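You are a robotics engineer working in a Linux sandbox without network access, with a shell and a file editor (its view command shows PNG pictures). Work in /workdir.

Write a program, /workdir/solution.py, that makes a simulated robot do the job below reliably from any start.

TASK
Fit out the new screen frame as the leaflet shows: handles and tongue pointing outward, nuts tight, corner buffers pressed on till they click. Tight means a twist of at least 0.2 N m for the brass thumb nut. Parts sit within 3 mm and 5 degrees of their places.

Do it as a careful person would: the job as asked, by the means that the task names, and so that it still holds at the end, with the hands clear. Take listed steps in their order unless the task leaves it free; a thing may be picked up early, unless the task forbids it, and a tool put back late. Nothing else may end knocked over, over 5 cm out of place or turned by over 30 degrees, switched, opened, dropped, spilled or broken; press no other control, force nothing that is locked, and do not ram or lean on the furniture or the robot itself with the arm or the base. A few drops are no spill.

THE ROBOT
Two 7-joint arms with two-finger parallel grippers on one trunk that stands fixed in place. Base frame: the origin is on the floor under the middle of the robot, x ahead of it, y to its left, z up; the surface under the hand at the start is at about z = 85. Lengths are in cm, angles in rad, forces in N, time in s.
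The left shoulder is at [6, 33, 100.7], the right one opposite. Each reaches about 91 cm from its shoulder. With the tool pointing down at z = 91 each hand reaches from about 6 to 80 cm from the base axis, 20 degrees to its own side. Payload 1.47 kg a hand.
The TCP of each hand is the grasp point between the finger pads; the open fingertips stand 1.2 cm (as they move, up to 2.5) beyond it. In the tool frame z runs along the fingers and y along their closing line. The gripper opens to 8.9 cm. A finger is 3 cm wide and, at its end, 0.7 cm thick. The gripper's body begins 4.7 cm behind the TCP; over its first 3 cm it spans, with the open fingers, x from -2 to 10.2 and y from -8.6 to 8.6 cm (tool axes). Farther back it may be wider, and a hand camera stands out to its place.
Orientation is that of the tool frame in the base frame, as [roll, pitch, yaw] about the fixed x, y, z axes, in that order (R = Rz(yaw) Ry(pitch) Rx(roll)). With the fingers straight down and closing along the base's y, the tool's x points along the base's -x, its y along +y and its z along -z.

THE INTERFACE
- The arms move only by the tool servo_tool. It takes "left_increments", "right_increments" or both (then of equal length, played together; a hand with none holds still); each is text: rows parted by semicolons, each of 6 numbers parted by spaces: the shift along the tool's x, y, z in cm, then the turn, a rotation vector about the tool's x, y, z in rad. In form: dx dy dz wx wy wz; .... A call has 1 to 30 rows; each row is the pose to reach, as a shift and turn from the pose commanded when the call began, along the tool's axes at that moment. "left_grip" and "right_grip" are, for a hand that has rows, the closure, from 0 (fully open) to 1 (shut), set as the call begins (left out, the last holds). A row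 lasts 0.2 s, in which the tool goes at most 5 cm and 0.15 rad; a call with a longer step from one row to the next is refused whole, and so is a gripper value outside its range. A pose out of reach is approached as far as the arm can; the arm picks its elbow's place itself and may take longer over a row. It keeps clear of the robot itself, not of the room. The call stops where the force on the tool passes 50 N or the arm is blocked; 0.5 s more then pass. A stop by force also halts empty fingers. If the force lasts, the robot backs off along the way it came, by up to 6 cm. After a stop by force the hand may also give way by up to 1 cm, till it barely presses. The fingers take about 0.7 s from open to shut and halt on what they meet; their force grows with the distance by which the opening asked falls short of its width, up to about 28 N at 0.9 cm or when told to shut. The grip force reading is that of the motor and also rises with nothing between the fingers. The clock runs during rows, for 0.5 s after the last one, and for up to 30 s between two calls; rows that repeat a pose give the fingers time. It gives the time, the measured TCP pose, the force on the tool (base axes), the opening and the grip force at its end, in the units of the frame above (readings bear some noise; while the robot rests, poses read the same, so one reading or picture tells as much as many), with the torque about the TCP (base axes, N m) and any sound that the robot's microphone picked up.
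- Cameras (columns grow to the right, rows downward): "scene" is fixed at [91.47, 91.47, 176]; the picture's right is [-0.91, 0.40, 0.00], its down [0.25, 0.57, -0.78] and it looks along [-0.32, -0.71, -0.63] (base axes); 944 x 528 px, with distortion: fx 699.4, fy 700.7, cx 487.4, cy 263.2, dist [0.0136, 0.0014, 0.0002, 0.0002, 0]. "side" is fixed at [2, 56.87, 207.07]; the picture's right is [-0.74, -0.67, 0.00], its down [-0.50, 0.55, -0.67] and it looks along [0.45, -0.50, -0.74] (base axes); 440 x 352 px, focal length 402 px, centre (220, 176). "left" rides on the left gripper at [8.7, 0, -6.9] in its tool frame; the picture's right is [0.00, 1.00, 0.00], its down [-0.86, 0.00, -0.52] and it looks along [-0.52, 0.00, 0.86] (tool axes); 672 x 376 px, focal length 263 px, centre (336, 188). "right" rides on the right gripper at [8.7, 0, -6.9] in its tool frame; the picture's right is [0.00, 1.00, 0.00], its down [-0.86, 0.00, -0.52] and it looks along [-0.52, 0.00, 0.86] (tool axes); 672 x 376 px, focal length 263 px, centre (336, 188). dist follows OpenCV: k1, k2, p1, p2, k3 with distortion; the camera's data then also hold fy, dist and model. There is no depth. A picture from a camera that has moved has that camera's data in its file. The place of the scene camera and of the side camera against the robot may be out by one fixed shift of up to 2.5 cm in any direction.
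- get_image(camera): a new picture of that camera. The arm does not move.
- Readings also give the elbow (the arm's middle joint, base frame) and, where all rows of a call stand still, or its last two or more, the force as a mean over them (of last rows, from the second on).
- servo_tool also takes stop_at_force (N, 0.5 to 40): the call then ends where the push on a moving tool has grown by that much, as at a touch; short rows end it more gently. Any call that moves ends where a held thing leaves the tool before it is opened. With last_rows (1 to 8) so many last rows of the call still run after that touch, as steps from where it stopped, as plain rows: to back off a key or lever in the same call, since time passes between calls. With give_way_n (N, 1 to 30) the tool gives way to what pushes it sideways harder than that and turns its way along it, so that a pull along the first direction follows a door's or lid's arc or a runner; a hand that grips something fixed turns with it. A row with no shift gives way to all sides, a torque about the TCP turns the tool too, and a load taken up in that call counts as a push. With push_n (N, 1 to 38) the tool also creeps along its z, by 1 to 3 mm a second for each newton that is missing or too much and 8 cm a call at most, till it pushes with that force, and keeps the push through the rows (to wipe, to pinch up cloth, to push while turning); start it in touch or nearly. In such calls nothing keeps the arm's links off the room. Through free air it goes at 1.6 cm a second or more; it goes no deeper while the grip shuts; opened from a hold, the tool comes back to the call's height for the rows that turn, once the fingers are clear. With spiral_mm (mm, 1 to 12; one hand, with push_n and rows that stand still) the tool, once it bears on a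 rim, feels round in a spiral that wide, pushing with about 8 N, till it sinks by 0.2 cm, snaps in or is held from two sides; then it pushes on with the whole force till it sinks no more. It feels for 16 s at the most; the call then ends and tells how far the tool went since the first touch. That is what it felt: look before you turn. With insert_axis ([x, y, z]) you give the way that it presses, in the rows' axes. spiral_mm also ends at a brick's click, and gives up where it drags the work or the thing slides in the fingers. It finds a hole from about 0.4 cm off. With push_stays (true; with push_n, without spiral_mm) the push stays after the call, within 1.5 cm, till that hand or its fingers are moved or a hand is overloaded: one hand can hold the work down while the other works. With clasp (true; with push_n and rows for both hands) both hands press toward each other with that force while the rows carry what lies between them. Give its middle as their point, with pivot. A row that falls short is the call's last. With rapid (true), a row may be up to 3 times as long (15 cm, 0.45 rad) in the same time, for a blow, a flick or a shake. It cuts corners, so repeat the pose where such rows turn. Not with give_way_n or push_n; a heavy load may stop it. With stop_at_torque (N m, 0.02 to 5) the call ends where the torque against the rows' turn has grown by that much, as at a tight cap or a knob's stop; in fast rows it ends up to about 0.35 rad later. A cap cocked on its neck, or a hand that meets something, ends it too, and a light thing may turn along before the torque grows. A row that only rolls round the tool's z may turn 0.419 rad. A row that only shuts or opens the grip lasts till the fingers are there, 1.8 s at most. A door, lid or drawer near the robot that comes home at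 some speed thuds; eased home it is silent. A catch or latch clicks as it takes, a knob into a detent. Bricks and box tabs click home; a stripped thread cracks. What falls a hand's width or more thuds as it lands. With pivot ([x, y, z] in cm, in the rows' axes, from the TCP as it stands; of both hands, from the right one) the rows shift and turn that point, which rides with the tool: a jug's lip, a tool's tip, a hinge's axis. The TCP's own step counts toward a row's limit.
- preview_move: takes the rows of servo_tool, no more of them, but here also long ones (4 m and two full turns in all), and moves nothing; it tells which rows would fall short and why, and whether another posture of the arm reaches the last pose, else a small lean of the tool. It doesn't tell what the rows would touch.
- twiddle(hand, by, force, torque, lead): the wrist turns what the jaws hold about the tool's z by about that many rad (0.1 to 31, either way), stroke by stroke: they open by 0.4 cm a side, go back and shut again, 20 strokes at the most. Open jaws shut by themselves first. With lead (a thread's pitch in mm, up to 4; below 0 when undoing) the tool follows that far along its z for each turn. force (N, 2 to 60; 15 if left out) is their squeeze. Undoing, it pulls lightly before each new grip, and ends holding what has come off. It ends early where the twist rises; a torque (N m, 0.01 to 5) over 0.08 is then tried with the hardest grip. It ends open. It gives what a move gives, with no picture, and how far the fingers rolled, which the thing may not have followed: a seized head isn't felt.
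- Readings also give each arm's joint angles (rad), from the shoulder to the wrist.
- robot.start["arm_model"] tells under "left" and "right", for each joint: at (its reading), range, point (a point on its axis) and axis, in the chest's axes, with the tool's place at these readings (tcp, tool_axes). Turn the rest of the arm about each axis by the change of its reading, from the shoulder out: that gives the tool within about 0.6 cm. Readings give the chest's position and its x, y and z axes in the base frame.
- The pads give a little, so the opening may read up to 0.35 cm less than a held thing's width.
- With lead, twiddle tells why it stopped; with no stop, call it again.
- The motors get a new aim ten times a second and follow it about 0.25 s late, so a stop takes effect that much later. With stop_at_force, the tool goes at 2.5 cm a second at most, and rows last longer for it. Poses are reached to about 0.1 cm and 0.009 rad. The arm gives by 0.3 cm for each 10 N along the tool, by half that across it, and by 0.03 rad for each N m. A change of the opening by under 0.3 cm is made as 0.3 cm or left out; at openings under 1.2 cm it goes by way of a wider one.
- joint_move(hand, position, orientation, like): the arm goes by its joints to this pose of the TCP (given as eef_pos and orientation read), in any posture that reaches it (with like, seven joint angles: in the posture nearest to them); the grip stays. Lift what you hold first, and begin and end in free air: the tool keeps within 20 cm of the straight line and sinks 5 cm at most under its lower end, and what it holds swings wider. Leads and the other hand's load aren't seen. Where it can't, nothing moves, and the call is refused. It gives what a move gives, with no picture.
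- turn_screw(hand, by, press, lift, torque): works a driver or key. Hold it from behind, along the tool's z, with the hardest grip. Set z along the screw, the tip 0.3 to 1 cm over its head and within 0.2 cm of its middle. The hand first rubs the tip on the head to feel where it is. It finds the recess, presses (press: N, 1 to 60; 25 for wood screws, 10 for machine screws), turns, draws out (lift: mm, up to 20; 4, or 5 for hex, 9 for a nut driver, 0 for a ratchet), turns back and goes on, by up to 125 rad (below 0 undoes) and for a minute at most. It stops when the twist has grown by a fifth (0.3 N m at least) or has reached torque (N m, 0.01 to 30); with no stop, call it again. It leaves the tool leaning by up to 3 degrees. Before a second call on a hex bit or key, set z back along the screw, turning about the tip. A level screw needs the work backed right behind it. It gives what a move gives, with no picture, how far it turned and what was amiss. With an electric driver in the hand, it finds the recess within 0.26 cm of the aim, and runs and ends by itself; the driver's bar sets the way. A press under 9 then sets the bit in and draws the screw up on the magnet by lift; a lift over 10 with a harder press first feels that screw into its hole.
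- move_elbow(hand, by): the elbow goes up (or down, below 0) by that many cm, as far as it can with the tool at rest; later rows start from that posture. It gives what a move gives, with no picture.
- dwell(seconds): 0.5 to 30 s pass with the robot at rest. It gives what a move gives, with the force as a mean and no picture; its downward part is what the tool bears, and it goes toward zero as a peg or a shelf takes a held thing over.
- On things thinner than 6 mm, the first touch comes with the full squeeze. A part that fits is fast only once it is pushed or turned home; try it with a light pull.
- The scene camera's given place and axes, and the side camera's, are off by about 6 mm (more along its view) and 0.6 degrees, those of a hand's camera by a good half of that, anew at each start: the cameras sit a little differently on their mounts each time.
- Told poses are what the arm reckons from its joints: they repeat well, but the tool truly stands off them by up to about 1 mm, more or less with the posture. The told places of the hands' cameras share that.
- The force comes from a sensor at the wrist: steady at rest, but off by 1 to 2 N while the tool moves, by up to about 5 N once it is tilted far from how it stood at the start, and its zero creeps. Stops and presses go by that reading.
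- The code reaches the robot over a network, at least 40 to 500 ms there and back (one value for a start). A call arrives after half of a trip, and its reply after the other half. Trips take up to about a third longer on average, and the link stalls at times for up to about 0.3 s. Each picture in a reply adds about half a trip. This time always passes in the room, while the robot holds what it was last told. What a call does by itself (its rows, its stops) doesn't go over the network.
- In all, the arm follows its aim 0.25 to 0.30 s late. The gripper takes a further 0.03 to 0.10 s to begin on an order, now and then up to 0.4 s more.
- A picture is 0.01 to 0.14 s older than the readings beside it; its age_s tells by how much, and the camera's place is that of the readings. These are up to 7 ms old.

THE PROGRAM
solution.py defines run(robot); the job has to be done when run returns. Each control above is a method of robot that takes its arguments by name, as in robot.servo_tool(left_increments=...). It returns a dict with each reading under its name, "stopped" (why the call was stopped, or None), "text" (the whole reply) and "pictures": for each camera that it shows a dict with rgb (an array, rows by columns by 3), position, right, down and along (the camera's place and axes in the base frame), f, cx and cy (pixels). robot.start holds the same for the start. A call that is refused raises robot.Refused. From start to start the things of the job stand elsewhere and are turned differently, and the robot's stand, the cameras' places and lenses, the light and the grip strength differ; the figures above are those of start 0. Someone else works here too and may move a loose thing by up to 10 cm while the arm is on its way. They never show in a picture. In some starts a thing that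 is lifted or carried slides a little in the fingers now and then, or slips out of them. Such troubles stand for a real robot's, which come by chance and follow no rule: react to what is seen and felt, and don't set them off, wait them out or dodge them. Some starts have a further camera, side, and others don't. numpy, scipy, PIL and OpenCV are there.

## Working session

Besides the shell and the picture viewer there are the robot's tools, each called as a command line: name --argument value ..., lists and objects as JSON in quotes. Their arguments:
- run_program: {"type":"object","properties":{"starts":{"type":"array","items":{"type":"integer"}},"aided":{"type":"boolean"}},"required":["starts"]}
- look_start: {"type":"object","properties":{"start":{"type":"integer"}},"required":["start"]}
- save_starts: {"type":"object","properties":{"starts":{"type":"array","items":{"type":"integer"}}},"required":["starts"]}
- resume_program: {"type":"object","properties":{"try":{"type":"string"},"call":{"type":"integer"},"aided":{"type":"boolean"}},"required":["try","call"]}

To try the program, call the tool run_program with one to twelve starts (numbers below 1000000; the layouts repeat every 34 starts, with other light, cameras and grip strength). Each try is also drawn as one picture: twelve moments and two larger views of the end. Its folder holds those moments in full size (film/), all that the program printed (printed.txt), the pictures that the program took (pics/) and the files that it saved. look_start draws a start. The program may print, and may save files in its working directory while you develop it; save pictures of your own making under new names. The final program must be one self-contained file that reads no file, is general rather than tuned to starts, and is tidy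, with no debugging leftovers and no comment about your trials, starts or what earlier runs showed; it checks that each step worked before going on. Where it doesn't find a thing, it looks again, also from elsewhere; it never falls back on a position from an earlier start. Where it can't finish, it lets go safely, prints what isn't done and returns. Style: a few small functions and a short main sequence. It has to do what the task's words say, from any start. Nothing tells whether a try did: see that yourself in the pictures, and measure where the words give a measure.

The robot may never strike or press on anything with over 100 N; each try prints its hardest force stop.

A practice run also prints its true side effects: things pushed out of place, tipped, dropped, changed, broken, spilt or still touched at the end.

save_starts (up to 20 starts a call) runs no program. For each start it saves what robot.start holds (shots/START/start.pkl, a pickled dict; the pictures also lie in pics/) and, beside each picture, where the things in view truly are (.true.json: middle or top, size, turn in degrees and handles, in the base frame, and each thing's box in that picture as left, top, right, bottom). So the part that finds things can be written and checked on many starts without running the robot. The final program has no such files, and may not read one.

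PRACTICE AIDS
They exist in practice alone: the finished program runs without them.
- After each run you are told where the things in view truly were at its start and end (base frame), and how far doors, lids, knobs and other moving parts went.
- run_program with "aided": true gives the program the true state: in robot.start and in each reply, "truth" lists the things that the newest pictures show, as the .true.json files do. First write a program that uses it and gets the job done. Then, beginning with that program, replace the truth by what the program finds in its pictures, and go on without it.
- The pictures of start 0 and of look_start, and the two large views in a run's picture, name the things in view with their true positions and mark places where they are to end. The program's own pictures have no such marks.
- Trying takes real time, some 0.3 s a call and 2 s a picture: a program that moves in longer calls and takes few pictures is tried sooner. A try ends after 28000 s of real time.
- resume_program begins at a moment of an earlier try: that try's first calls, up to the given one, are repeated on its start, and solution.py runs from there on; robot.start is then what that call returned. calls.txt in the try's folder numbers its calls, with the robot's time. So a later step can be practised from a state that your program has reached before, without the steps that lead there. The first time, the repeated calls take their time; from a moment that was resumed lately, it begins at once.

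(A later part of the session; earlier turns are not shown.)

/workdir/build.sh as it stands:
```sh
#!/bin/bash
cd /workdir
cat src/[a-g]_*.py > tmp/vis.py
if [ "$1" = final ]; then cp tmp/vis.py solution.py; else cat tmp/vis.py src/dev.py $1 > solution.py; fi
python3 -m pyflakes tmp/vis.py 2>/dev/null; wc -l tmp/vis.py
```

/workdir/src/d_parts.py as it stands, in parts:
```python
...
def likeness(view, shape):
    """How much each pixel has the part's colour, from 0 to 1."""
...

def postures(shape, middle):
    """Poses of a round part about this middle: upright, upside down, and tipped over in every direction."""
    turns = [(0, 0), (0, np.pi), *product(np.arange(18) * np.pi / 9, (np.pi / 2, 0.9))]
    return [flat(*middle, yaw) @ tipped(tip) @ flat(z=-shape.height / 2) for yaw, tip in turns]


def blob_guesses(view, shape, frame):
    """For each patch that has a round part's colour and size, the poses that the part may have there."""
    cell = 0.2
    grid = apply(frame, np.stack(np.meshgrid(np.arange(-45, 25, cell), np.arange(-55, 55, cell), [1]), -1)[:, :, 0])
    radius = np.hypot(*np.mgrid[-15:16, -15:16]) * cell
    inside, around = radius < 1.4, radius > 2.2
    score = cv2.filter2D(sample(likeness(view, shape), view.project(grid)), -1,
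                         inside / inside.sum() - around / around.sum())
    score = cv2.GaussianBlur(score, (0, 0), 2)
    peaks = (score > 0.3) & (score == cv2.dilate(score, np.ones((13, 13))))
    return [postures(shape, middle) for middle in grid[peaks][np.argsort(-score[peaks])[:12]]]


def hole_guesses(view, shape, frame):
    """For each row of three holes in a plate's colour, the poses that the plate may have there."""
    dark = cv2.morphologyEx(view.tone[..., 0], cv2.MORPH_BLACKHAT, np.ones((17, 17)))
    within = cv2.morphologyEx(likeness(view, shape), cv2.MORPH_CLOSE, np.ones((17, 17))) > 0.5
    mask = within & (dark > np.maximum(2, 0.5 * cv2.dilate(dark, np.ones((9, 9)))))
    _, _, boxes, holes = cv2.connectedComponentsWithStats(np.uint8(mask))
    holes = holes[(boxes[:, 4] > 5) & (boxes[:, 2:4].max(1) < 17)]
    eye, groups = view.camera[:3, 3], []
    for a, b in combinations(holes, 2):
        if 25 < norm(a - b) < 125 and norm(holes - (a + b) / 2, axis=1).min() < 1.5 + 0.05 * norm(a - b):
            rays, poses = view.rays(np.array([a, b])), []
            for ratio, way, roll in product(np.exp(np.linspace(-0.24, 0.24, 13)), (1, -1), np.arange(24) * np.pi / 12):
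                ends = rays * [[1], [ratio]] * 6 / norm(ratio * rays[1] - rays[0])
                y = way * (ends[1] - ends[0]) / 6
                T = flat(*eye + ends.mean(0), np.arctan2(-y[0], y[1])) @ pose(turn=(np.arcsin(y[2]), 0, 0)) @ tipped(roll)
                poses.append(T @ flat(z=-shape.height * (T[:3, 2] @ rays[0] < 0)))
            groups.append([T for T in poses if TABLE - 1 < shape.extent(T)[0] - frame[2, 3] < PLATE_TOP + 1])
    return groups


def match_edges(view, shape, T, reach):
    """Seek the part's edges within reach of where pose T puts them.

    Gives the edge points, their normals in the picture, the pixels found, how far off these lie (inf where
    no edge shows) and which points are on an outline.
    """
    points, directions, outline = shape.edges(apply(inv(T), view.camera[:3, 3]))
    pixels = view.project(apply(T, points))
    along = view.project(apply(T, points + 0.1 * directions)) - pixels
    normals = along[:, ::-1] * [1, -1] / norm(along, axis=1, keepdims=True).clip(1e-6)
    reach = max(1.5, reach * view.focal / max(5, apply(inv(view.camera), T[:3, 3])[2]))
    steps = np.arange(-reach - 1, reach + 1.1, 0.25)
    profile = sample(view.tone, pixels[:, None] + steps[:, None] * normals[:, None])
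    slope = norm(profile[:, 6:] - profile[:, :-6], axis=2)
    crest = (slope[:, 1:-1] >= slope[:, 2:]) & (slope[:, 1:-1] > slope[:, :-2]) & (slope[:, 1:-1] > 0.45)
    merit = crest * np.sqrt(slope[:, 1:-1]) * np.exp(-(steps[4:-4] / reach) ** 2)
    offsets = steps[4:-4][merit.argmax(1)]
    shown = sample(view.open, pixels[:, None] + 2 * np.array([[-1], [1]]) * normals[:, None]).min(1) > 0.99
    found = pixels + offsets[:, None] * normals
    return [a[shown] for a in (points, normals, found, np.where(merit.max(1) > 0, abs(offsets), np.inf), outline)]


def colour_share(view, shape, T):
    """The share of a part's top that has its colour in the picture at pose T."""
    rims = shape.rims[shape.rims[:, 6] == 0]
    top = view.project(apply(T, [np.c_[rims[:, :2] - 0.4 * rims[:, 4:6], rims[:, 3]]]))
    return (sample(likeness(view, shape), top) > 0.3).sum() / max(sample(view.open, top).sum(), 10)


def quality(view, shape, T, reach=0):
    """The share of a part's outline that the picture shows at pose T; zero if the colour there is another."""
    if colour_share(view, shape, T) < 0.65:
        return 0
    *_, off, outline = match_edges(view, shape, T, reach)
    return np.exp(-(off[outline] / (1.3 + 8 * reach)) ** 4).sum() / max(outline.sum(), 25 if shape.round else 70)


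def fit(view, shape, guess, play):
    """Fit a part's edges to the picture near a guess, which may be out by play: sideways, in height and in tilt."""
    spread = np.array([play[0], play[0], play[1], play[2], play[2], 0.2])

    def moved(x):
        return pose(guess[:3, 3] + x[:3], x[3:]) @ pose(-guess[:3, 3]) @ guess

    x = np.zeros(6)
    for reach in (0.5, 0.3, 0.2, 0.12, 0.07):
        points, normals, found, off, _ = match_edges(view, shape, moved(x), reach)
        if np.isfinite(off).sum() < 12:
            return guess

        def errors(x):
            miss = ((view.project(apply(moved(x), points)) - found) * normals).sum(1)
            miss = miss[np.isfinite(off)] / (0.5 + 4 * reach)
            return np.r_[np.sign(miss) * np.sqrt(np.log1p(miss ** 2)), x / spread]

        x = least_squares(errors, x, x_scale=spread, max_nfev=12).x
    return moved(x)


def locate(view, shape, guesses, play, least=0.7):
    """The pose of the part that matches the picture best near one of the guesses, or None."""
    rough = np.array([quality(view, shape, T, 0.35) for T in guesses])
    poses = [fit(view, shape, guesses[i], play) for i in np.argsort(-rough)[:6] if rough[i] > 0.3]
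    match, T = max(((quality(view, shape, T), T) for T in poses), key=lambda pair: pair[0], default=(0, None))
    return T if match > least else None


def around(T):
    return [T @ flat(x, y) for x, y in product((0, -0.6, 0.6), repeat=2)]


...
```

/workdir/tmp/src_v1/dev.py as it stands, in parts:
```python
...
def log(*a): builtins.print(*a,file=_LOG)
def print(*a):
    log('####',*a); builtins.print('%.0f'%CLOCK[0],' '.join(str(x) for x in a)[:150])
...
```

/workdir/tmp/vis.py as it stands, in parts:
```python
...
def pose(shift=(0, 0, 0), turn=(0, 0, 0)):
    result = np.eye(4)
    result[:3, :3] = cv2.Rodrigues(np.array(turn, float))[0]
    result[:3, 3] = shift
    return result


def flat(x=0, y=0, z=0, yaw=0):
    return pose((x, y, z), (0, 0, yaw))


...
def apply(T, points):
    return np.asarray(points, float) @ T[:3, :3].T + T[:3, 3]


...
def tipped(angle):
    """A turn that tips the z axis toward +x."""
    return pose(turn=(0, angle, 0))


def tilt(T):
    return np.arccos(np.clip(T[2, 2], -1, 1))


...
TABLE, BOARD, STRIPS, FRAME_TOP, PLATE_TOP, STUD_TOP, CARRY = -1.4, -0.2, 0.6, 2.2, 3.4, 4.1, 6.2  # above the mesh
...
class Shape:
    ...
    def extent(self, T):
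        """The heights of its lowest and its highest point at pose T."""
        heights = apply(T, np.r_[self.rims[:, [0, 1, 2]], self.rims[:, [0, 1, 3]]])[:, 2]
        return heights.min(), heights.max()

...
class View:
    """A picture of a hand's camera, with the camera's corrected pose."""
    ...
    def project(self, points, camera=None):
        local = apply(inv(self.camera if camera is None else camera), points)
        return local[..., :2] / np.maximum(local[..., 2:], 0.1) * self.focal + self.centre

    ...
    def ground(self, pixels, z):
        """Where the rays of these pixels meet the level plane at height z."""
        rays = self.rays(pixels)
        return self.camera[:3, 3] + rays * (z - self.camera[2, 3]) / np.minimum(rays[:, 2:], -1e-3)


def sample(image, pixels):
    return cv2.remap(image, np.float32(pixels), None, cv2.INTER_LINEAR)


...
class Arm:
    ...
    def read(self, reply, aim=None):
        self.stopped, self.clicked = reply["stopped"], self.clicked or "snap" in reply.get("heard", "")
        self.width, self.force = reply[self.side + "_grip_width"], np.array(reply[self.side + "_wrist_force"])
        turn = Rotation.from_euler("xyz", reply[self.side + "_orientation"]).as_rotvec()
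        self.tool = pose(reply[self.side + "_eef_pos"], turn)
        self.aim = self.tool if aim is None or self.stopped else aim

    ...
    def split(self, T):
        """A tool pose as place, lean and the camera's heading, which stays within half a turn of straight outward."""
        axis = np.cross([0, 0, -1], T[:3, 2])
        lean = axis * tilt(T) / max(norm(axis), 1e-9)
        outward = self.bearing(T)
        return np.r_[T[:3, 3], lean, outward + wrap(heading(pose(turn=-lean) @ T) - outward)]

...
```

```bash
cd /workdir && python3 - <<'EOF'
p='src/d_parts.py'; s=open(p).read()
i=s.index('def postures')
s=s[:i]+'''def blob_guesses(view, shape, frame):
    """For each patch that has a round part's colour and size, the poses in which the part may rest there."""
    cell = 0.2
    grid = apply(frame, np.stack(np.meshgrid(np.arange(-45, 25, cell), np.arange(-55, 55, cell), [1]), -1)[:, :, 0])
    radius = np.hypot(*np.mgrid[-15:16, -15:16]) * cell
    inside, around = radius < 1.4, radius > 2.2
    pixels = view.project(grid)
    score = cv2.filter2D(sample(likeness(view, shape), pixels), -1, inside / inside.sum() - around / around.sum())
    score = cv2.GaussianBlur(score, (0, 0), 2)
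    peaks = (score > 0.3) & (score == cv2.dilate(score, np.ones((13, 13))))
    postures = [flat(yaw=yaw) @ tipped(tip) @ flat(z=-shape.height / 2)
                for yaw, tip in [(0, 0), (0, np.pi), *product(np.arange(16) * np.pi / 8, (np.pi / 2, 0.9))]]
    for pixel in pixels[peaks][np.argsort(-score[peaks])[:10]]:
        yield [flat(*view.ground(pixel[None], frame[2, 3] + level - shape.extent(T)[0])[0]) @ T
               for T, level in product(postures, (BOARD, TABLE, FRAME_TOP, PLATE_TOP))]


def hole_guesses(view, shape, frame):
    """For each row of three holes in a plate's colour, the poses that the plate may have there."""
    dark = cv2.morphologyEx(view.tone[..., 0], cv2.MORPH_BLACKHAT, np.ones((17, 17)))
    within = cv2.morphologyEx(likeness(view, shape), cv2.MORPH_CLOSE, np.ones((17, 17))) > 0.5
    mask = within & (dark > np.maximum(2, 0.5 * cv2.dilate(dark, np.ones((9, 9)))))
    _, _, boxes, holes = cv2.connectedComponentsWithStats(np.uint8(mask))
    rays = view.rays(holes[(boxes[:, 4] > 5) & (boxes[:, 2:4].max(1) < 20)])
    for a, b in combinations(rays, 2):
        middle = rays[norm(rays - (a + b) / 2, axis=1).argmin()]
        depths, miss = np.linalg.lstsq(np.c_[a, b], 2 * middle, rcond=None)[:2]
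        if miss.sum() < 0.008 ** 2 and depths.min() > 0.7:
            y = depths[1] * b - depths[0] * a
            centre, y = view.camera[:3, 3] + 6 / norm(y) * middle, y / norm(y)
            poses = [flat(*centre, np.arctan2(-way * y[0], way * y[1])) @ pose(turn=(np.arcsin(way * y[2]), 0, 0))
                     @ tipped(roll) for way, roll in product((1, -1), np.arange(24) * np.pi / 12)]
            if TABLE - 2 < centre[2] - frame[2, 3] < 8:
                yield [T @ flat(z=-shape.height * (T[:3, 2] @ middle < 0)) for T in poses]


def sightings(view, shape, frame):
    return list((blob_guesses if shape.round else hole_guesses)(view, shape, frame))


'''+s[s.index('def match_edges'):s.index('def colour_share')]+'''def quality(view, shape, T, reach=0):
    """The share of a part's outline that the picture shows at pose T; zero if the colour there is another."""
    rims = shape.rims[shape.rims[:, 6] == 0]
    top = view.project(apply(T, [np.c_[rims[:, :2] - 0.4 * rims[:, 4:6], rims[:, 3]]]))
    if (sample(likeness(view, shape), top) > 0.3).sum() <= 0.65 * sample(view.open, top).sum():
        return 0
    *_, off, outline = match_edges(view, shape, T, reach)
    return np.exp(-(off[outline] / (1.3 + 8 * reach)) ** 4).sum() / max(outline.sum(), 25 if shape.round else 70)


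def fit(views, shape, guess, play):
    """Fit a part's edges to the pictures near a guess, which may be out by play: sideways, in height and in tilt."""
    spread = np.array([play[0], play[0], play[1], play[2], play[2], 0.2])

    def moved(x):
        return pose(guess[:3, 3] + x[:3], x[3:]) @ pose(-guess[:3, 3]) @ guess

    x = np.zeros(6)
    for reach in (0.5, 0.3, 0.2, 0.12, 0.07):
        matches = [match_edges(view, shape, moved(x), reach) for view in views]

        def errors(x):
            T = moved(x)
            miss = np.concatenate([((view.project(apply(T, points)) - found) * normals).sum(1)[np.isfinite(off)]
                                   for view, (points, normals, found, off, _) in zip(views, matches)]) / (0.5 + 4 * reach)
            return np.r_[np.sign(miss) * np.sqrt(np.log1p(miss ** 2)), x / spread]

        x = least_squares(errors, x, x_scale=spread, max_nfev=8).x
    return moved(x)


def locate(views, shape, guesses, play, least=0.7):
    """The pose of the part that matches the pictures best near one of the guesses, or None."""
    def match(T, reach):
        return np.mean(sorted(quality(view, shape, T, reach) for view in views)[-3:])

    rough = np.array([match(T, 0.3) for T in guesses])
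    poses = [fit(views, shape, guesses[i], play) for i in np.argsort(-rough)[:6] if rough[i] > 0.25]
    T = max(poses, key=lambda T: match(T, 0), default=None)
    return T if poses and match(T, 0) > least else None


'''+s[s.index('def around'):]
open(p,'w').write(s)
EOF
./build.sh
cat > tmp/t_insp.py <<'EOF'
import sys,glob,pickle,time,re; sys.path.insert(0,'tmp')
import vis as S, data, mont, numpy as np, cv2
from multiprocessing import Pool
np.set_printoptions(precision=2,suppress=True,linewidth=200)
MID={S.HANDLE:(2,0,0.6),S.TONGUE:(2.2,0,0.6),S.NUT:(0,0,0.8),S.BUFFER:(0,0,1.6)}
def cases():
    for d in sorted(glob.glob('runs/02[3-6]_*')):
        cal={}
        for f in sorted(glob.glob('runs/022_'+d.split('_')[1]+'/v*.pkl'))[-25:]:
            p=pickle.load(open(f,'rb')); cal[p['side']]=(p['mount'],p['frame'])
        cur=None
        for l in open(d+'/log.txt'):
            m=re.match(r'ITEM \[(.*)\]',l)
            if m:
                if cur: yield cur
                cur=(np.array(m.group(1).split(),float),[],cal)
            m=re.match(r'\s+\[(v\w+)\]',l)
            if m: cur[1].append(d+'/'+m.group(1)+'.pkl')
        yield cur
def load(case):
    c,fs,cal=case; vs=[]
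    for f in fs:
        p=pickle.load(open(f,'rb')); v=S.View(p['pic'],cal[p['side']][0],p['tool'],p['w']); v.raw=p['pic']['rgb']; v.frame=cal[p['side']][1]; v.truth=p['truth']; vs.append(v)
    ts=[t for v in vs for t in v.truth if 'centre' in t]
    t=min(ts,key=lambda t:np.linalg.norm(np.array(t['centre'])-c))
    sh=[s for s in MID if s.name in t['name']]
    return c,vs,t,sh and sh[0]
def job(case):
    c,vs,t,sh=load(case)
    if not sh or np.linalg.norm(np.array(t['centre'])-c)>0.5: return 'hidden %s'%c,None
    t0=time.time()
    if hasattr(S,'examine'): T=S.examine(vs,sh,c,vs[0].frame); gs=[]
    else:
        gs=[T for v in vs for g in S.sightings(v,sh,v.frame) for T in g if np.linalg.norm(T[:2,3]-c[:2])<(2.5 if sh.round else 4.5)]
        T=S.locate(vs,sh,gs,(1,1,0.15),0.3)
    s='%s %-6s %s tilt %3d n %d %.0fs'%(case[1][0][5:16],sh.name,c,t['tilt'],len(gs),time.time()-t0)
    if T is not None: s+=' -> %3.0f d %s q %s'%(np.degrees(S.tilt(T)),S.apply(T,MID[sh])-t['centre'],np.array([S.quality(v,sh,T) for v in vs]))
    return s,T
if __name__=='__main__':
    cs=list(cases())
    with Pool(2) as p: res=p.map(job,cs,1)
    pickle.dump(res,open('tmp/res_insp.pkl','wb'))
    for s,T in sorted(res,key=lambda r:r[0][12:18]): print(s)
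EOF
OMP_NUM_THREADS=1 python3 tmp/t_insp.py
```

```text
815 tmp/vis.py
023_start41 buffer [57.8 23.2 87.4] tilt  91 n 444 1s ->  89 d [ 0.08 -0.05  0.02] q [0.98 0.99 1.   0.99]
023_start41 buffer [70.5 -2.5 88. ] tilt   0 n 425 1s ->   1 d [-0.02  0.08  0.12] q [1.   0.93 0.97 0.98]
023_start41 buffer [ 71.9 -16.7  87.4] tilt  91 n 432 1s ->  89 d [0.13 0.15 0.04] q [0.96 0.89 0.99 0.88]
023_start41 buffer [ 46.5 -35.3  86.2] tilt  91 n 189 1s ->  91 d [0.05 0.01 0.02] q [0.95 0.86 0.94 0.87]
024_start42 buffer [ 66.1 -11.6  90.2] tilt   0 n 402 1s ->   0 d [0.03 0.02 0.08] q [0.95 0.99 0.94 0.9 ]
024_start42 buffer [ 74.3 -15.   87.4] tilt  91 n 457 1s ->  92 d [-0.05 -0.03  0.04] q [0.   0.86 0.99 0.  ]
024_start42 buffer [ 55.9 -26.7  87.4] tilt  91 n 451 1s ->  89 d [0.06 0.03 0.02] q [0.99 0.99 0.   0.96]
025_start38 buffer [59.9 29.5 87.4] tilt  91 n 457 1s ->  89 d [ 0.05 -0.   -0.03] q [0.87 1.   0.97 0.99]
025_start38 buffer [76.  10.8 90.2] tilt   0 n 434 1s ->   1 d [0.03 0.07 0.06] q [0.99 0.97 0.92 0.95]
025_start38 buffer [ 70.9 -14.8  87.4] tilt  90 n 221 1s -> 169 d [ 0.4   0.52 -1.31] q [0.   0.35 0.57 0.  ]
025_start38 buffer [ 57.3 -14.8  87.4] tilt  91 n 435 1s ->  91 d [0.01 0.08 0.02] q [0.94 0.96 0.96 0.95]
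026_start44 buffer [ 31.9 -15.9  86.2] tilt  91 n 346 1s ->  90 d [-0.06 -0.13  0.01] q [0.84 0.87 0.84 0.99]
026_start44 buffer [ 70.3 -18.5  87.4] tilt  91 n 438 1s ->  90 d [-0.02 -0.05 -0.04] q [0.88 0.95 0.95 0.83]
023_start41 handle [68.8 18.3 88.5] tilt  10 n 252 2s ->  10 d [ 0.02 -0.03 -0.03] q [0.84 0.91 0.94 0.88]
025_start38 handle [69.  18.4 88.5] tilt  10 n 192 1s ->  10 d [-0.04  0.04 -0.08] q [0.86 0.89 0.94 0.81]
025_start38 handle [67.7 -7.7 89.2] tilt  41 n 242 2s ->  41 d [0.06 0.08 0.04] q [0.9  0.86 0.88 0.89]
026_start44 handle [67.3 16.9 88.5] tilt  14 n 192 2s ->  14 d [-0.02 -0.09 -0.03] q [0.87 0.9  0.85 0.79]
026_start44 handle [70.6  7.8 89.2] tilt   0 n 492 3s ->   0 d [-0.06 -0.   -0.06] q [0.75 0.86 0.72 0.84]
023_start41 nut    [55.1  0.  87. ] tilt   0 n 556 2s ->   2 d [0.07 0.07 0.06] q [0.96 0.93 0.75 0.93]
023_start41 nut    [62.8 -4.5 87.2] tilt 180 n 519 2s ->  91 d [0.15 0.1  0.39] q [0.72 0.73 0.58 0.34]
023_start41 nut    [ 67.1 -14.3  87. ] tilt   0 n 508 2s ->   1 d [0.1  0.07 0.06] q [0.96 0.86 0.95 0.95]
024_start42 nut    [55.   1.2 87. ] tilt   0 n 511 2s ->  31 d [0.08 0.1  0.53] q [0.63 0.42 0.5  0.5 ]
024_start42 nut    [64.3 -6.6 87.2] tilt 180 n 502 2s ->   1 d [-0.03 -0.   -0.41] q [0.71 0.67 0.66 0.66]
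024_start42 nut    [ 69.9 -13.2  87.4] tilt  90 n 39 1s
025_start38 nut    [59.7 -3.3 89.4] tilt   0 n 530 2s ->  34 d [ 0.17 -0.04  0.21] q [0.71 0.65 0.48 0.69]
025_start38 nut    [56.7 -4.6 89.4] tilt   0 n 506 2s ->  37 d [-0.04  0.17  0.29] q [0.59 0.73 0.56 0.43]
025_start38 nut    [ 67.5 -14.4  87. ] tilt   0 n 380 1s ->  57 d [-0.22  0.08  0.17] q [0.61 0.   0.58 0.69]
026_start44 nut    [53.4  4.2 87. ] tilt   0 n 512 2s ->   2 d [-0.    0.02  0.02] q [0.95 0.93 0.96 0.93]
026_start44 nut    [ 63.9 -15.1  87. ] tilt   0 n 530 2s ->   2 d [-0.05 -0.11  0.11] q [0.96 0.96 0.92 0.96]
026_start44 nut    [ 67. -19.  87.] tilt   0 n 508 2s ->   2 d [-0.04 -0.1  -0.01] q [0.97 0.88 0.94 0.93]
023_start41 tongue [63.9 -6.5 88.7] tilt  25 n 192 1s ->  25 d [0.06 0.   0.02] q [0.94 0.98 0.94 0.76]
024_start42 tongue [ 67.6 -16.3  88. ] tilt  23 n 144 1s ->  23 d [0.01 0.07 0.02] q [0.73 0.88 0.95 0.87]
025_start38 tongue [ 67.3 -17.   88.2] tilt  22 n 144 1s ->  22 d [0.07 0.09 0.08] q [0.95 0.98 0.99 0.96]
026_start44 tongue [67.1 -2.3 87. ] tilt 180 n 192 1s -> 180 d [-0.03 -0.13  0.1 ] q [0.72 0.85 0.9  0.84]
```

```bash
cd /workdir; ls; ls src tmp tmp/src_v1; wc -l src/* tmp/src_v1/*; cat build.sh
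```

```text
build.sh
pics
runs
shots
solution.py
src
start0
tmp
src:
a_geometry.py
b_things.py
c_view.py
d_parts.py
dev.py
e_arm.py
f_bench.py
g_steps.py
x_collect.py

tmp:
a.png
b.png
ba.pkl
ba.py
base.py
c.png
chk_tool.py
data.py
kin.py
lib0.py
m.png
mk_insp.py
mont.py
ortho.py
res.pkl
res_insp.pkl
show_hold.py
src_v1
t.py
t_insp.py
t_search.py
vis.py
vis0.py
vis_new.py
x.py
x_drop.py
x_insp.py

tmp/src_v1:
a_geometry.py
b_things.py
c_view.py
d_parts.py
dev.py
e_arm.py
f_bench.py
g_steps.py
x_collect.py
   65 src/a_geometry.py
  125 src/b_things.py
  103 src/c_view.py
  131 src/d_parts.py
   57 src/dev.py
  116 src/e_arm.py
  112 src/f_bench.py
  163 src/g_steps.py
   16 src/x_collect.py
   60 tmp/src_v1/a_geometry.py
  110 tmp/src_v1/b_things.py
   99 tmp/src_v1/c_view.py
  107 tmp/src_v1/d_parts.py
   57 tmp/src_v1/dev.py
  116 tmp/src_v1/e_arm.py
  112 tmp/src_v1/f_bench.py
  163 tmp/src_v1/g_steps.py
   16 tmp/src_v1/x_collect.py
 1728 total
#!/bin/bash
cd /workdir
cat src/[a-g]_*.py > tmp/vis.py
if [ "$1" = final ]; then cp tmp/vis.py solution.py; else cat tmp/vis.py src/dev.py $1 > solution.py; fi
python3 -m pyflakes tmp/vis.py 2>/dev/null; wc -l tmp/vis.py
```

```bash
cd /workdir; cat src/a_*.py src/b_*.py src/c_*.py
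```

```text
"""Fit out the screen frame: two handles, the tongue, three thumb nuts and four corner buffers.

Lengths are in cm, angles in rad. A pose is a 4 x 4 matrix. A part's own axes have their origin
under its middle hole, z up and x pointing outward. The frame's origin is the middle of its mesh,
with x toward its label.
"""
from collections import namedtuple
from contextlib import suppress
from dataclasses import dataclass
from functools import cached_property, lru_cache
from itertools import combinations, product

import cv2
import numpy as np
from numpy.linalg import inv, norm
from scipy.optimize import least_squares
from scipy.spatial.transform import Rotation


# ---------------------------------------------------------------- poses

def pose(shift=(0, 0, 0), turn=(0, 0, 0)):
    result = np.eye(4)
    result[:3, :3] = cv2.Rodrigues(np.array(turn, float))[0]
    result[:3, 3] = shift
    return result


def flat(x=0, y=0, z=0, yaw=0):
    return pose((x, y, z), (0, 0, yaw))


def vector(T):
    """The shift and the rotation vector of a pose."""
    return np.r_[T[:3, 3], Rotation.from_matrix(T[:3, :3]).as_rotvec()]


def apply(T, points):
    return np.asarray(points, float) @ T[:3, :3].T + T[:3, 3]


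def heading(T):
    return np.arctan2(T[1, 0], T[0, 0])


def tipped(angle):
    """A turn that tips the z axis toward +x."""
    return pose(turn=(0, angle, 0))


def tilt(T):
    return np.arccos(np.clip(T[2, 2], -1, 1))


def apart(A, B):
    return norm(A[:2, 3] - B[:2, 3])


def wrap(angle):
    return (angle + np.pi) % (2 * np.pi) - np.pi


def lifted(T, dz):
    return flat(z=dz) @ T


# ---------------------------------------------------------------- the things

TABLE_Z = 85
TABLE, BOARD, STRIPS, FRAME_TOP, PLATE_TOP, STUD_TOP, CARRY = -1.4, -0.2, 0.6, 2.2, 3.4, 4.1, 6.2  # above the mesh
DOTS = np.array([(2.435 * row, (-1) ** row * y, 0)
                 for row in range(-2, 3) for y in (-6.44, -2.6, 1.245, 5.1)])
DOWN = np.diag([1., -1, -1, 1])  # fingers down, camera toward +x
FINGER = [(0, 0.7), (0.75, 0.8), (1.5, 1), (2.25, 1.25), (3, 1.5), (4.2, 2.4), (6, 3.8)]  # from tip, thickness
GRIPPER_BODY = list(product((-2, 4, 10.2), (-8.6, -4, 0, 4, 8.6), [-4.7]))


def fingertip(opening):
    """How far the fingertips stand beyond the TCP."""
    return np.sqrt(5.5 ** 2 - (opening / 2 - 0.9) ** 2) - 3


def finger(opening, side):
    """Points on one finger, in the tool's axes."""
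    return np.array([(x, side * (opening / 2 + y), fingertip(opening) - back) for back, thick in FINGER
                     for y in (0, thick) for x in np.linspace(-1.5, 1.5, 5)])


@dataclass(eq=False)
class Shape:
    """A thing made of upright blocks (x, y, half length, half width, bottom, top), or if round, of cylinders."""
    name: str
    blocks: np.ndarray
    round: bool = False
    holes: tuple = ()  # their places along y
    bore: float = 0  # their radius
    span: float = 0  # its width between the fingers
    turn: float = 0  # the heading of a hand that grips it
    tips: float = 0.2  # how far above its underside the fingertips stay

    def __post_init__(self):
        self.blocks = np.array(self.blocks)
        self.height, self.opening = self.blocks[0, 5], min(self.span + 1.6, 8.9)

    def gap(self, points):
        """How far points in its own axes lie outside it; below zero inside."""
        radius, z = self.blocks[:, 2] * self.round, points[..., 2:]
        out = abs(points[..., None, :2] - self.blocks[:, :2]) - self.blocks[:, 2:4] + radius[:, None]
        beside = norm(np.maximum(out, 0), axis=-1) + np.minimum(out.max(-1), 0) - radius
        return np.maximum(beside, np.maximum(z - self.blocks[:, 5], self.blocks[:, 4] - z)).min(-1)

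    @cached_property
    def rims(self):
        """Rows of x, y, bottom, top, outward x and outward y along its walls, and 1 for those of a hole."""
        ring, rows = np.exp(np.arange(36) * np.pi / 18 * 1j), []
        for x, y, long, wide, *heights in self.blocks:
            if self.round:
                rows += [(long * n.real, long * n.imag, *heights, n.real, n.imag, 0) for n in ring]
            for side in () if self.round else (1, -1):
                rows += [(x + side * long, y + t, *heights, side, 0, 0) for t in np.arange(0.3 - wide, wide - 0.2, 0.5)]
                rows += [(x + t, y + side * wide, *heights, 0, side, 0) for t in np.arange(0.3 - long, long - 0.2, 0.5)]
        rows = [r for r in rows if self.gap(np.array([r[0] + r[4], r[1] + r[5], r[2] + 0.1])) > 0.4]
        return np.array(rows + [(self.bore * n.real, y + self.bore * n.imag, 0, self.height, -n.real, -n.imag, 1)
                                for y in self.holes for n in ring[::2]])

    def extent(self, T):
        """The heights of its lowest and its highest point at pose T."""
        heights = apply(T, np.r_[self.rims[:, [0, 1, 2]], self.rims[:, [0, 1, 3]]])[:, 2]
        return heights.min(), heights.max()

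    def edges(self, eye):
        """The edges that an eye sees: points, directions, and which of them outline the thing or a hole."""
        found = []
        outward, hole = self.rims[:, 4:] * [1, 1, 0], self.rims[:, 6] > 0
        for top in (1, 0):
            points = self.rims[:, [0, 1, 2 + top]]
            face = (eye[2] > points[:, 2]) == top
            wall = (((eye - points) * outward).sum(1) > 0) & ~hole
            found.append(np.c_[points, np.cross(outward, [0, 0, 1]), face != wall, hole][face | wall])
        if self.round and norm(eye[:2]) > 4:
            radius, _, bottom, top = self.blocks[0, 2:]
            angles = np.arctan2(eye[1], eye[0]) + np.arccos(radius / norm(eye[:2])) * np.array([1, -1])
            found.append([(radius * np.cos(a), radius * np.sin(a), z, 0, 0, 1, 1, 0)
                          for a in angles for z in np.arange(bottom + 0.2, top - 0.1, 0.3)])
        found = np.vstack(found)
        ray = (eye - found[:, :3]) / norm(eye - found[:, :3], axis=1, keepdims=True)
        solid = self.gap(found[:, :3] + np.array([0.4, 0.8, 1.4, -0.4, -0.8, -1.4])[:, None, None] * ray) < -0.04
        seen = ~solid[:3].any(0)
        outline = (found[:, 6] > 0) & ~solid[3:].any(0) | (found[:, 7] > 0)
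        return found[seen, :3], found[seen, 3:6], outline[seen]

    def tool(self, ground, lean):
        """The tool pose that grips it on a pose on the ground, leaning back by this much."""
        return ground @ flat(z=self.tips + 1.5 * abs(np.sin(lean))) @ tipped(-lean) @ DOWN @ flat(z=-fingertip(self.span))

    @cached_property
    def grips(self):
        """Tool poses, in its own axes, that grip it; the first ones are upright, the rest lean."""
        leans = np.radians([0, 10, 20, 30, 40] if self.round else [0, *range(-15, 0, 5), *range(5, 40, 5)])
        turns = [0] if self.round else [self.turn, self.turn + np.pi]
        return [self.tool(flat(yaw=turn), lean) for lean in leans for turn in turns]


HANDLE = Shape("handle", [(0, 0, 1.6, 5, 0, 1.2), (5.17, 0, 0.43, 3.6, 0, 0.85), (3, 4.47, 1.4, 0.53, 0, 0.85),
                          (3, -4.47, 1.4, 0.53, 0, 0.85)], holes=(-3, 0, 3), bore=0.35, span=3.2, turn=np.pi / 2)
TONGUE = Shape("tongue", [(0, 0, 1.6, 4, 0, 1.2), (3.8, 0, 2.2, 1.1, 0, 0.5)], holes=(-3, 0, 3), bore=0.35, span=8)
NUT = Shape("nut", [(0, 0, 1.34, 1.34, 0.55, 1.58), (0, 0, 0.9, 0.9, 0, 0.55)], round=True, holes=(0,), bore=0.27,
            span=2.6, tips=0.4)
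BUFFER = Shape("buffer", [(0, 0, 1.18, 1.18, 0, 3.05)], round=True, span=2.3, tips=1)

Thing = namedtuple("Thing", "shape pose")
SEATS = {  # in the frame's axes and in the leaflet's order; left and right as one reads the label
    "left handle": Thing(HANDLE, flat(0, 11.3, FRAME_TOP, np.pi / 2)),
    "right handle": Thing(HANDLE, flat(0, -11.3, FRAME_TOP, -np.pi / 2)),
    "tongue": Thing(TONGUE, flat(-9.3, 0, FRAME_TOP, np.pi)),
    "right nut": Thing(NUT, flat(0, -11.3, PLATE_TOP)),
    "tongue's nut": Thing(NUT, flat(-9.3, 0, PLATE_TOP)),
    "left nut": Thing(NUT, flat(0, 11.3, PLATE_TOP)),
    "far left buffer": Thing(BUFFER, flat(9.3, 11.3, FRAME_TOP)),
    "far right buffer": Thing(BUFFER, flat(9.3, -11.3, FRAME_TOP)),
    "near right buffer": Thing(BUFFER, flat(-9.3, -11.3, FRAME_TOP)),
    "near left buffer": Thing(BUFFER, flat(-9.3, 11.3, FRAME_TOP))}
FRAME = Shape("frame", [(0, y, 11, 1.7, 0, FRAME_TOP) for y in (11.3, -11.3)]
              + [(x, 0, 1.7, 13, 0, FRAME_TOP) for x in (9.3, -9.3)]
              + [(*T[:2, 3], 0.3, 0.3, 0, STUD_TOP) for shape, T in SEATS.values() if shape is NUT]
              + [(*T[:2, 3], 0.4, 0.4, 0, FRAME_TOP + 0.8) for shape, T in SEATS.values() if shape is BUFFER]
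              + [(x, y, 1.8, 1.8, 0, 1.2) for x, y in product((10.4, -10.4), (12.4, -12.4))])
SPOTS = [(-15.5, y) for y in range(-28, 29, 7)] + [(-10, y) for y in (-29, -22, 22, 29)]  # on the board
VANTAGES = [(2, 25, 0), (2, -25, 0), (-10, -20, 0), (-10, 20, 0), (-6, 0, 0), (4, -36, 0), (4, 36, 0), (8, -10, 0),
            (8, 10, 0)]

# ---------------------------------------------------------------- seeing

class View:
    """A picture of a hand's camera, with the camera's corrected pose."""

    def __init__(self, picture, mount, tool, opening):
        self.told = pose(picture["position"])
        axes = np.transpose([picture["right"], picture["down"], picture["along"]])
        self.told[:3, :3] = Rotation.from_matrix(axes).as_matrix()
        self.camera, self.tool = self.told @ mount, tool
        self.focal, self.centre = picture["f"], np.array([picture["cx"], picture["cy"]]) - 0.5
        self.rgb = cv2.GaussianBlur(np.float32(picture["rgb"]), (0, 0), 0.7)
        self.tone = np.sqrt(self.rgb)
        self.open = np.ones(self.rgb.shape[:2], np.float32)
        for side in (1, -1):
            corners = self.project(apply(tool, finger(opening + 0.1, side)))
            cv2.fillConvexPoly(self.open, cv2.convexHull(np.int32(corners.round())), 0)

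    def project(self, points, camera=None):
        local = apply(inv(self.camera if camera is None else camera), points)
        return local[..., :2] / np.maximum(local[..., 2:], 0.1) * self.focal + self.centre

    def rays(self, pixels):
        rays = np.c_[(pixels - self.centre) / self.focal, np.ones(len(pixels))] @ self.camera[:3, :3].T
        return rays / norm(rays, axis=1, keepdims=True)

    def ground(self, pixels, z):
        """Where the rays of these pixels meet the level plane at height z."""
        rays = self.rays(pixels)
        return self.camera[:3, 3] + rays * (z - self.camera[2, 3]) / np.minimum(rays[:, 2:], -1e-3)


def sample(image, pixels):
    return cv2.remap(image, np.float32(pixels), None, cv2.INTER_LINEAR)


def dot_pixels(view):
    """Middles of the yellow dots that lie on blue."""
    yellow = view.rgb[..., :2].mean(2) - view.rgb[..., 2]
    ground = cv2.morphologyEx(yellow, cv2.MORPH_OPEN, np.ones((19, 19)))
    rise = yellow - ground
    mask = (rise > np.maximum(0.55 * cv2.dilate(rise, np.ones((9, 9))), 32)) & (ground < -50)
    _, _, boxes, middles = cv2.connectedComponentsWithStats(np.uint8(mask))
    clear = cv2.erode(view.open, np.ones((15, 15)), borderValue=0)
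    keep = [8 < area < 400 and area > 0.55 * w * h and max(w, h) < 2.5 * min(w, h) and clear[y + h // 2, x + w // 2]
            for x, y, w, h, area in boxes]
    return middles[np.array(keep, bool)]


def pair_dots(view, frame, within=0.9):
    """The frame's dots that show near where they are expected, and their pixels."""
    pixels = dot_pixels(view)
    gaps = norm(view.ground(pixels, frame[2, 3])[:, None] - apply(frame, DOTS), axis=2)
    near = gaps.min(1) < within
    return DOTS[gaps.argmin(1)[near]], pixels[near]


def spot_frame(view):
    """The frame's pose from its dot pattern alone, or None where no match stands out."""
    z = TABLE_Z - TABLE
    seen, model = view.ground(dot_pixels(view), z)[:, :2] @ [1, 1j], DOTS[:, :2] @ [1, 1j]
    matches = []
    for a, b, row in product(seen, seen, model.reshape(5, 4)):
        turn = (b - a) / (row[3] - row[0])
        if 0.8 < abs(turn) < 1.25:
            middle = a - turn * row[0]
            matches.append(((abs(middle + turn * model - seen[:, None]).min(0) < 0.5).sum(), middle, turn))
    count, middle, turn = max(matches, key=lambda match: match[0], default=(0, 0, 1))
    if count < max([10] + [n for n, m, t in matches if abs(m - middle) + abs(t - turn) > 1]) + 2:
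        return None
    eye = view.camera[:3, 3]
    return flat(*eye + (np.array([middle.real, middle.imag, z]) - eye) / abs(turn), np.angle(turn))


def refit_frame(view, frame):
    """The frame's pose as this picture has it; unchanged if too few dots show."""
    dots, pixels = pair_dots(view, frame)
    if len(dots) < 4:
        return frame

    def errors(x):
        miss = view.project(apply(frame @ flat(*x), dots)) - pixels
        return np.r_[miss.ravel() / 0.2, x / [0.2, 0.2, 0.05, 0.01]]

    return frame @ flat(*least_squares(errors, np.zeros(4), loss="cauchy").x)


def solve_mount(views, frame):
    """The camera's offset on its mount, and the frame's pose, from several views of the dots."""
    pairs = [pair_dots(view, frame, 1.2) for view in views]
    spread = np.r_[[0.5] * 3, [0.006] * 3, 2, 2, 2, 0.2, ([0.03] * 3 + [0.001] * 3) * len(views)]

    def errors(x):
        misses = [x / spread]
        for view, (dots, pixels), slack in zip(views, pairs, x[10:].reshape(-1, 6)):
            camera = view.told @ pose(x[:3] + slack[:3], x[3:6] + slack[3:])
            misses.append((view.project(apply(frame @ flat(*x[6:10]), dots), camera) - pixels).ravel() / 0.2)
        return np.concatenate(misses)

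    x = least_squares(errors, np.zeros(len(spread)), x_scale=spread, loss="soft_l1").x
    return pose(x[:3], x[3:6]), frame @ flat(*x[6:10]), sum(len(dots) >= 8 for dots, _ in pairs)
```

```bash
cd /workdir; cat src/d_*.py
```

```text
@lru_cache(8)
def likeness(view, shape):
    """How much each pixel has the part's colour, from 0 to 1."""
    red, green, blue = cv2.split(view.rgb + 1)
    high, low = view.rgb.max(2) + 1, view.rgb.min(2) + 1
    tests = {HANDLE: [(low / high - 0.8) / 0.08, (low - 70) / 40],
             TONGUE: [(0.74 - green / red) / 0.07, (blue / green - 0.5) / 0.1],
             NUT: [np.maximum((0.66 - blue / green) / 0.1, (green - 220) / 20), (green / red - 0.58) / 0.07],
             BUFFER: [(100 - high) / 20, (low / high - 0.68) / 0.1]}[shape]
    return np.clip(np.minimum(*tests), 0, 1) * view.open


def blob_guesses(view, shape, frame):
    """For each patch that has a round part's colour and size, the poses in which the part may rest there."""
    cell = 0.2
    grid = apply(frame, np.stack(np.meshgrid(np.arange(-45, 25, cell), np.arange(-55, 55, cell), [1]), -1)[:, :, 0])
    radius = np.hypot(*np.mgrid[-15:16, -15:16]) * cell
    inside, around = radius < 1.4, radius > 2.2
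    pixels = view.project(grid)
    score = cv2.filter2D(sample(likeness(view, shape), pixels), -1, inside / inside.sum() - around / around.sum())
    score = cv2.GaussianBlur(score, (0, 0), 2)
    peaks = (score > 0.3) & (score == cv2.dilate(score, np.ones((13, 13))))
    postures = [flat(yaw=yaw) @ tipped(tip) @ flat(z=-shape.height / 2)
                for yaw, tip in [(0, 0), (0, np.pi), *product(np.arange(16) * np.pi / 8, (np.pi / 2, 0.9))]]
    for pixel in pixels[peaks][np.argsort(-score[peaks])[:10]]:
        yield [flat(*view.ground(pixel[None], frame[2, 3] + level - shape.extent(T)[0])[0]) @ T
               for T, level in product(postures, (BOARD, TABLE, FRAME_TOP, PLATE_TOP))]


def hole_guesses(view, shape, frame):
    """For each row of three holes in a plate's colour, the poses that the plate may have there."""
    dark = cv2.morphologyEx(view.tone[..., 0], cv2.MORPH_BLACKHAT, np.ones((17, 17)))
    within = cv2.morphologyEx(likeness(view, shape), cv2.MORPH_CLOSE, np.ones((17, 17))) > 0.5
    mask = within & (dark > np.maximum(2, 0.5 * cv2.dilate(dark, np.ones((9, 9)))))
    _, _, boxes, holes = cv2.connectedComponentsWithStats(np.uint8(mask))
    rays = view.rays(holes[(boxes[:, 4] > 5) & (boxes[:, 2:4].max(1) < 20)])
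    for a, b in combinations(rays, 2):
        middle = rays[norm(rays - (a + b) / 2, axis=1).argmin()]
        depths, miss = np.linalg.lstsq(np.c_[a, b], 2 * middle, rcond=None)[:2]
        if miss.sum() < 0.008 ** 2 and depths.min() > 0.7:
            y = depths[1] * b - depths[0] * a
            centre, y = view.camera[:3, 3] + 6 / norm(y) * middle, y / norm(y)
            poses = [flat(*centre, np.arctan2(-way * y[0], way * y[1])) @ pose(turn=(np.arcsin(way * y[2]), 0, 0))
                     @ tipped(roll) for way, roll in product((1, -1), np.arange(24) * np.pi / 12)]
            if TABLE - 2 < centre[2] - frame[2, 3] < 8:
                yield [T @ flat(z=-shape.height * (T[:3, 2] @ middle < 0)) for T in poses]


def sightings(view, shape, frame):
    return list((blob_guesses if shape.round else hole_guesses)(view, shape, frame))


def match_edges(view, shape, T, reach):
    """Seek the part's edges within reach of where pose T puts them.

    Gives the edge points, their normals in the picture, the pixels found, how far off these lie (inf where
    no edge shows) and which points are on an outline.
    """
    points, directions, outline = shape.edges(apply(inv(T), view.camera[:3, 3]))
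    pixels = view.project(apply(T, points))
    along = view.project(apply(T, points + 0.1 * directions)) - pixels
    normals = along[:, ::-1] * [1, -1] / norm(along, axis=1, keepdims=True).clip(1e-6)
    reach = max(1.5, reach * view.focal / max(5, apply(inv(view.camera), T[:3, 3])[2]))
    steps = np.arange(-reach - 1, reach + 1.1, 0.25)
    profile = sample(view.tone, pixels[:, None] + steps[:, None] * normals[:, None])
    slope = norm(profile[:, 6:] - profile[:, :-6], axis=2)
    crest = (slope[:, 1:-1] >= slope[:, 2:]) & (slope[:, 1:-1] > slope[:, :-2]) & (slope[:, 1:-1] > 0.45)
    merit = crest * np.sqrt(slope[:, 1:-1]) * np.exp(-(steps[4:-4] / reach) ** 2)
    offsets = steps[4:-4][merit.argmax(1)]
    shown = sample(view.open, pixels[:, None] + 2 * np.array([[-1], [1]]) * normals[:, None]).min(1) > 0.99
    found = pixels + offsets[:, None] * normals
    return [a[shown] for a in (points, normals, found, np.where(merit.max(1) > 0, abs(offsets), np.inf), outline)]


def quality(view, shape, T, reach=0):
    """The share of a part's outline that the picture shows at pose T; zero if the colour there is another."""
    rims = shape.rims[shape.rims[:, 6] == 0]
    top = view.project(apply(T, [np.c_[rims[:, :2] - 0.4 * rims[:, 4:6], rims[:, 3]]]))
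    if (sample(likeness(view, shape), top) > 0.3).sum() <= 0.65 * sample(view.open, top).sum():
        return 0
    *_, off, outline = match_edges(view, shape, T, reach)
    return np.exp(-(off[outline] / (1.3 + 8 * reach)) ** 4).sum() / max(outline.sum(), 25 if shape.round else 70)


def fit(views, shape, guess, play):
    """Fit a part's edges to the pictures near a guess, which may be out by play: sideways, in height and in tilt."""
    spread = np.array([play[0], play[0], play[1], play[2], play[2], 0.2])

    def moved(x):
        return pose(guess[:3, 3] + x[:3], x[3:]) @ pose(-guess[:3, 3]) @ guess

    x = np.zeros(6)
    for reach in (0.5, 0.3, 0.2, 0.12, 0.07):
        matches = [match_edges(view, shape, moved(x), reach) for view in views]

        def errors(x):
            T = moved(x)
            miss = np.concatenate([((view.project(apply(T, points)) - found) * normals).sum(1)[np.isfinite(off)]
                                   for view, (points, normals, found, off, _) in zip(views, matches)]) / (0.5 + 4 * reach)
            return np.r_[np.sign(miss) * np.sqrt(np.log1p(miss ** 2)), x / spread]

        x = least_squares(errors, x, x_scale=spread, max_nfev=8).x
    return moved(x)


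def locate(views, shape, guesses, play, least=0.7):
    """The pose of the part that matches the pictures best near one of the guesses, or None."""
    def match(T, reach):
        return np.mean(sorted(quality(view, shape, T, reach) for view in views)[-3:])

    rough = np.array([match(T, 0.3) for T in guesses])
    poses = [fit(views, shape, guesses[i], play) for i in np.argsort(-rough)[:6] if rough[i] > 0.25]
    T = max(poses, key=lambda T: match(T, 0), default=None)
    return T if poses and match(T, 0) > least else None


def around(T):
    return [T @ flat(x, y) for x, y in product((0, -0.6, 0.6), repeat=2)]


def settle(view, shape, guess, frame):
    """Locate a part at rest. If it lies level, it is put at the height of the surface that bears it."""
    T = locate(view, shape, around(guess), (1, 0.5))
    if T is None or tilt(T) > 0.07:
        return T
    levels = frame[2, 3] + np.array([TABLE, BOARD, FRAME_TOP, PLATE_TOP] + [STRIPS] * (not shape.round))
    level = levels[abs(levels - T[2, 3]).argmin()]
    if abs(level - T[2, 3]) > 0.6:
        return T
    return fit(view, shape, flat(*view.ground(view.project([T[:3, 3]]), level)[0], heading(T)), (1, 0.005))
```

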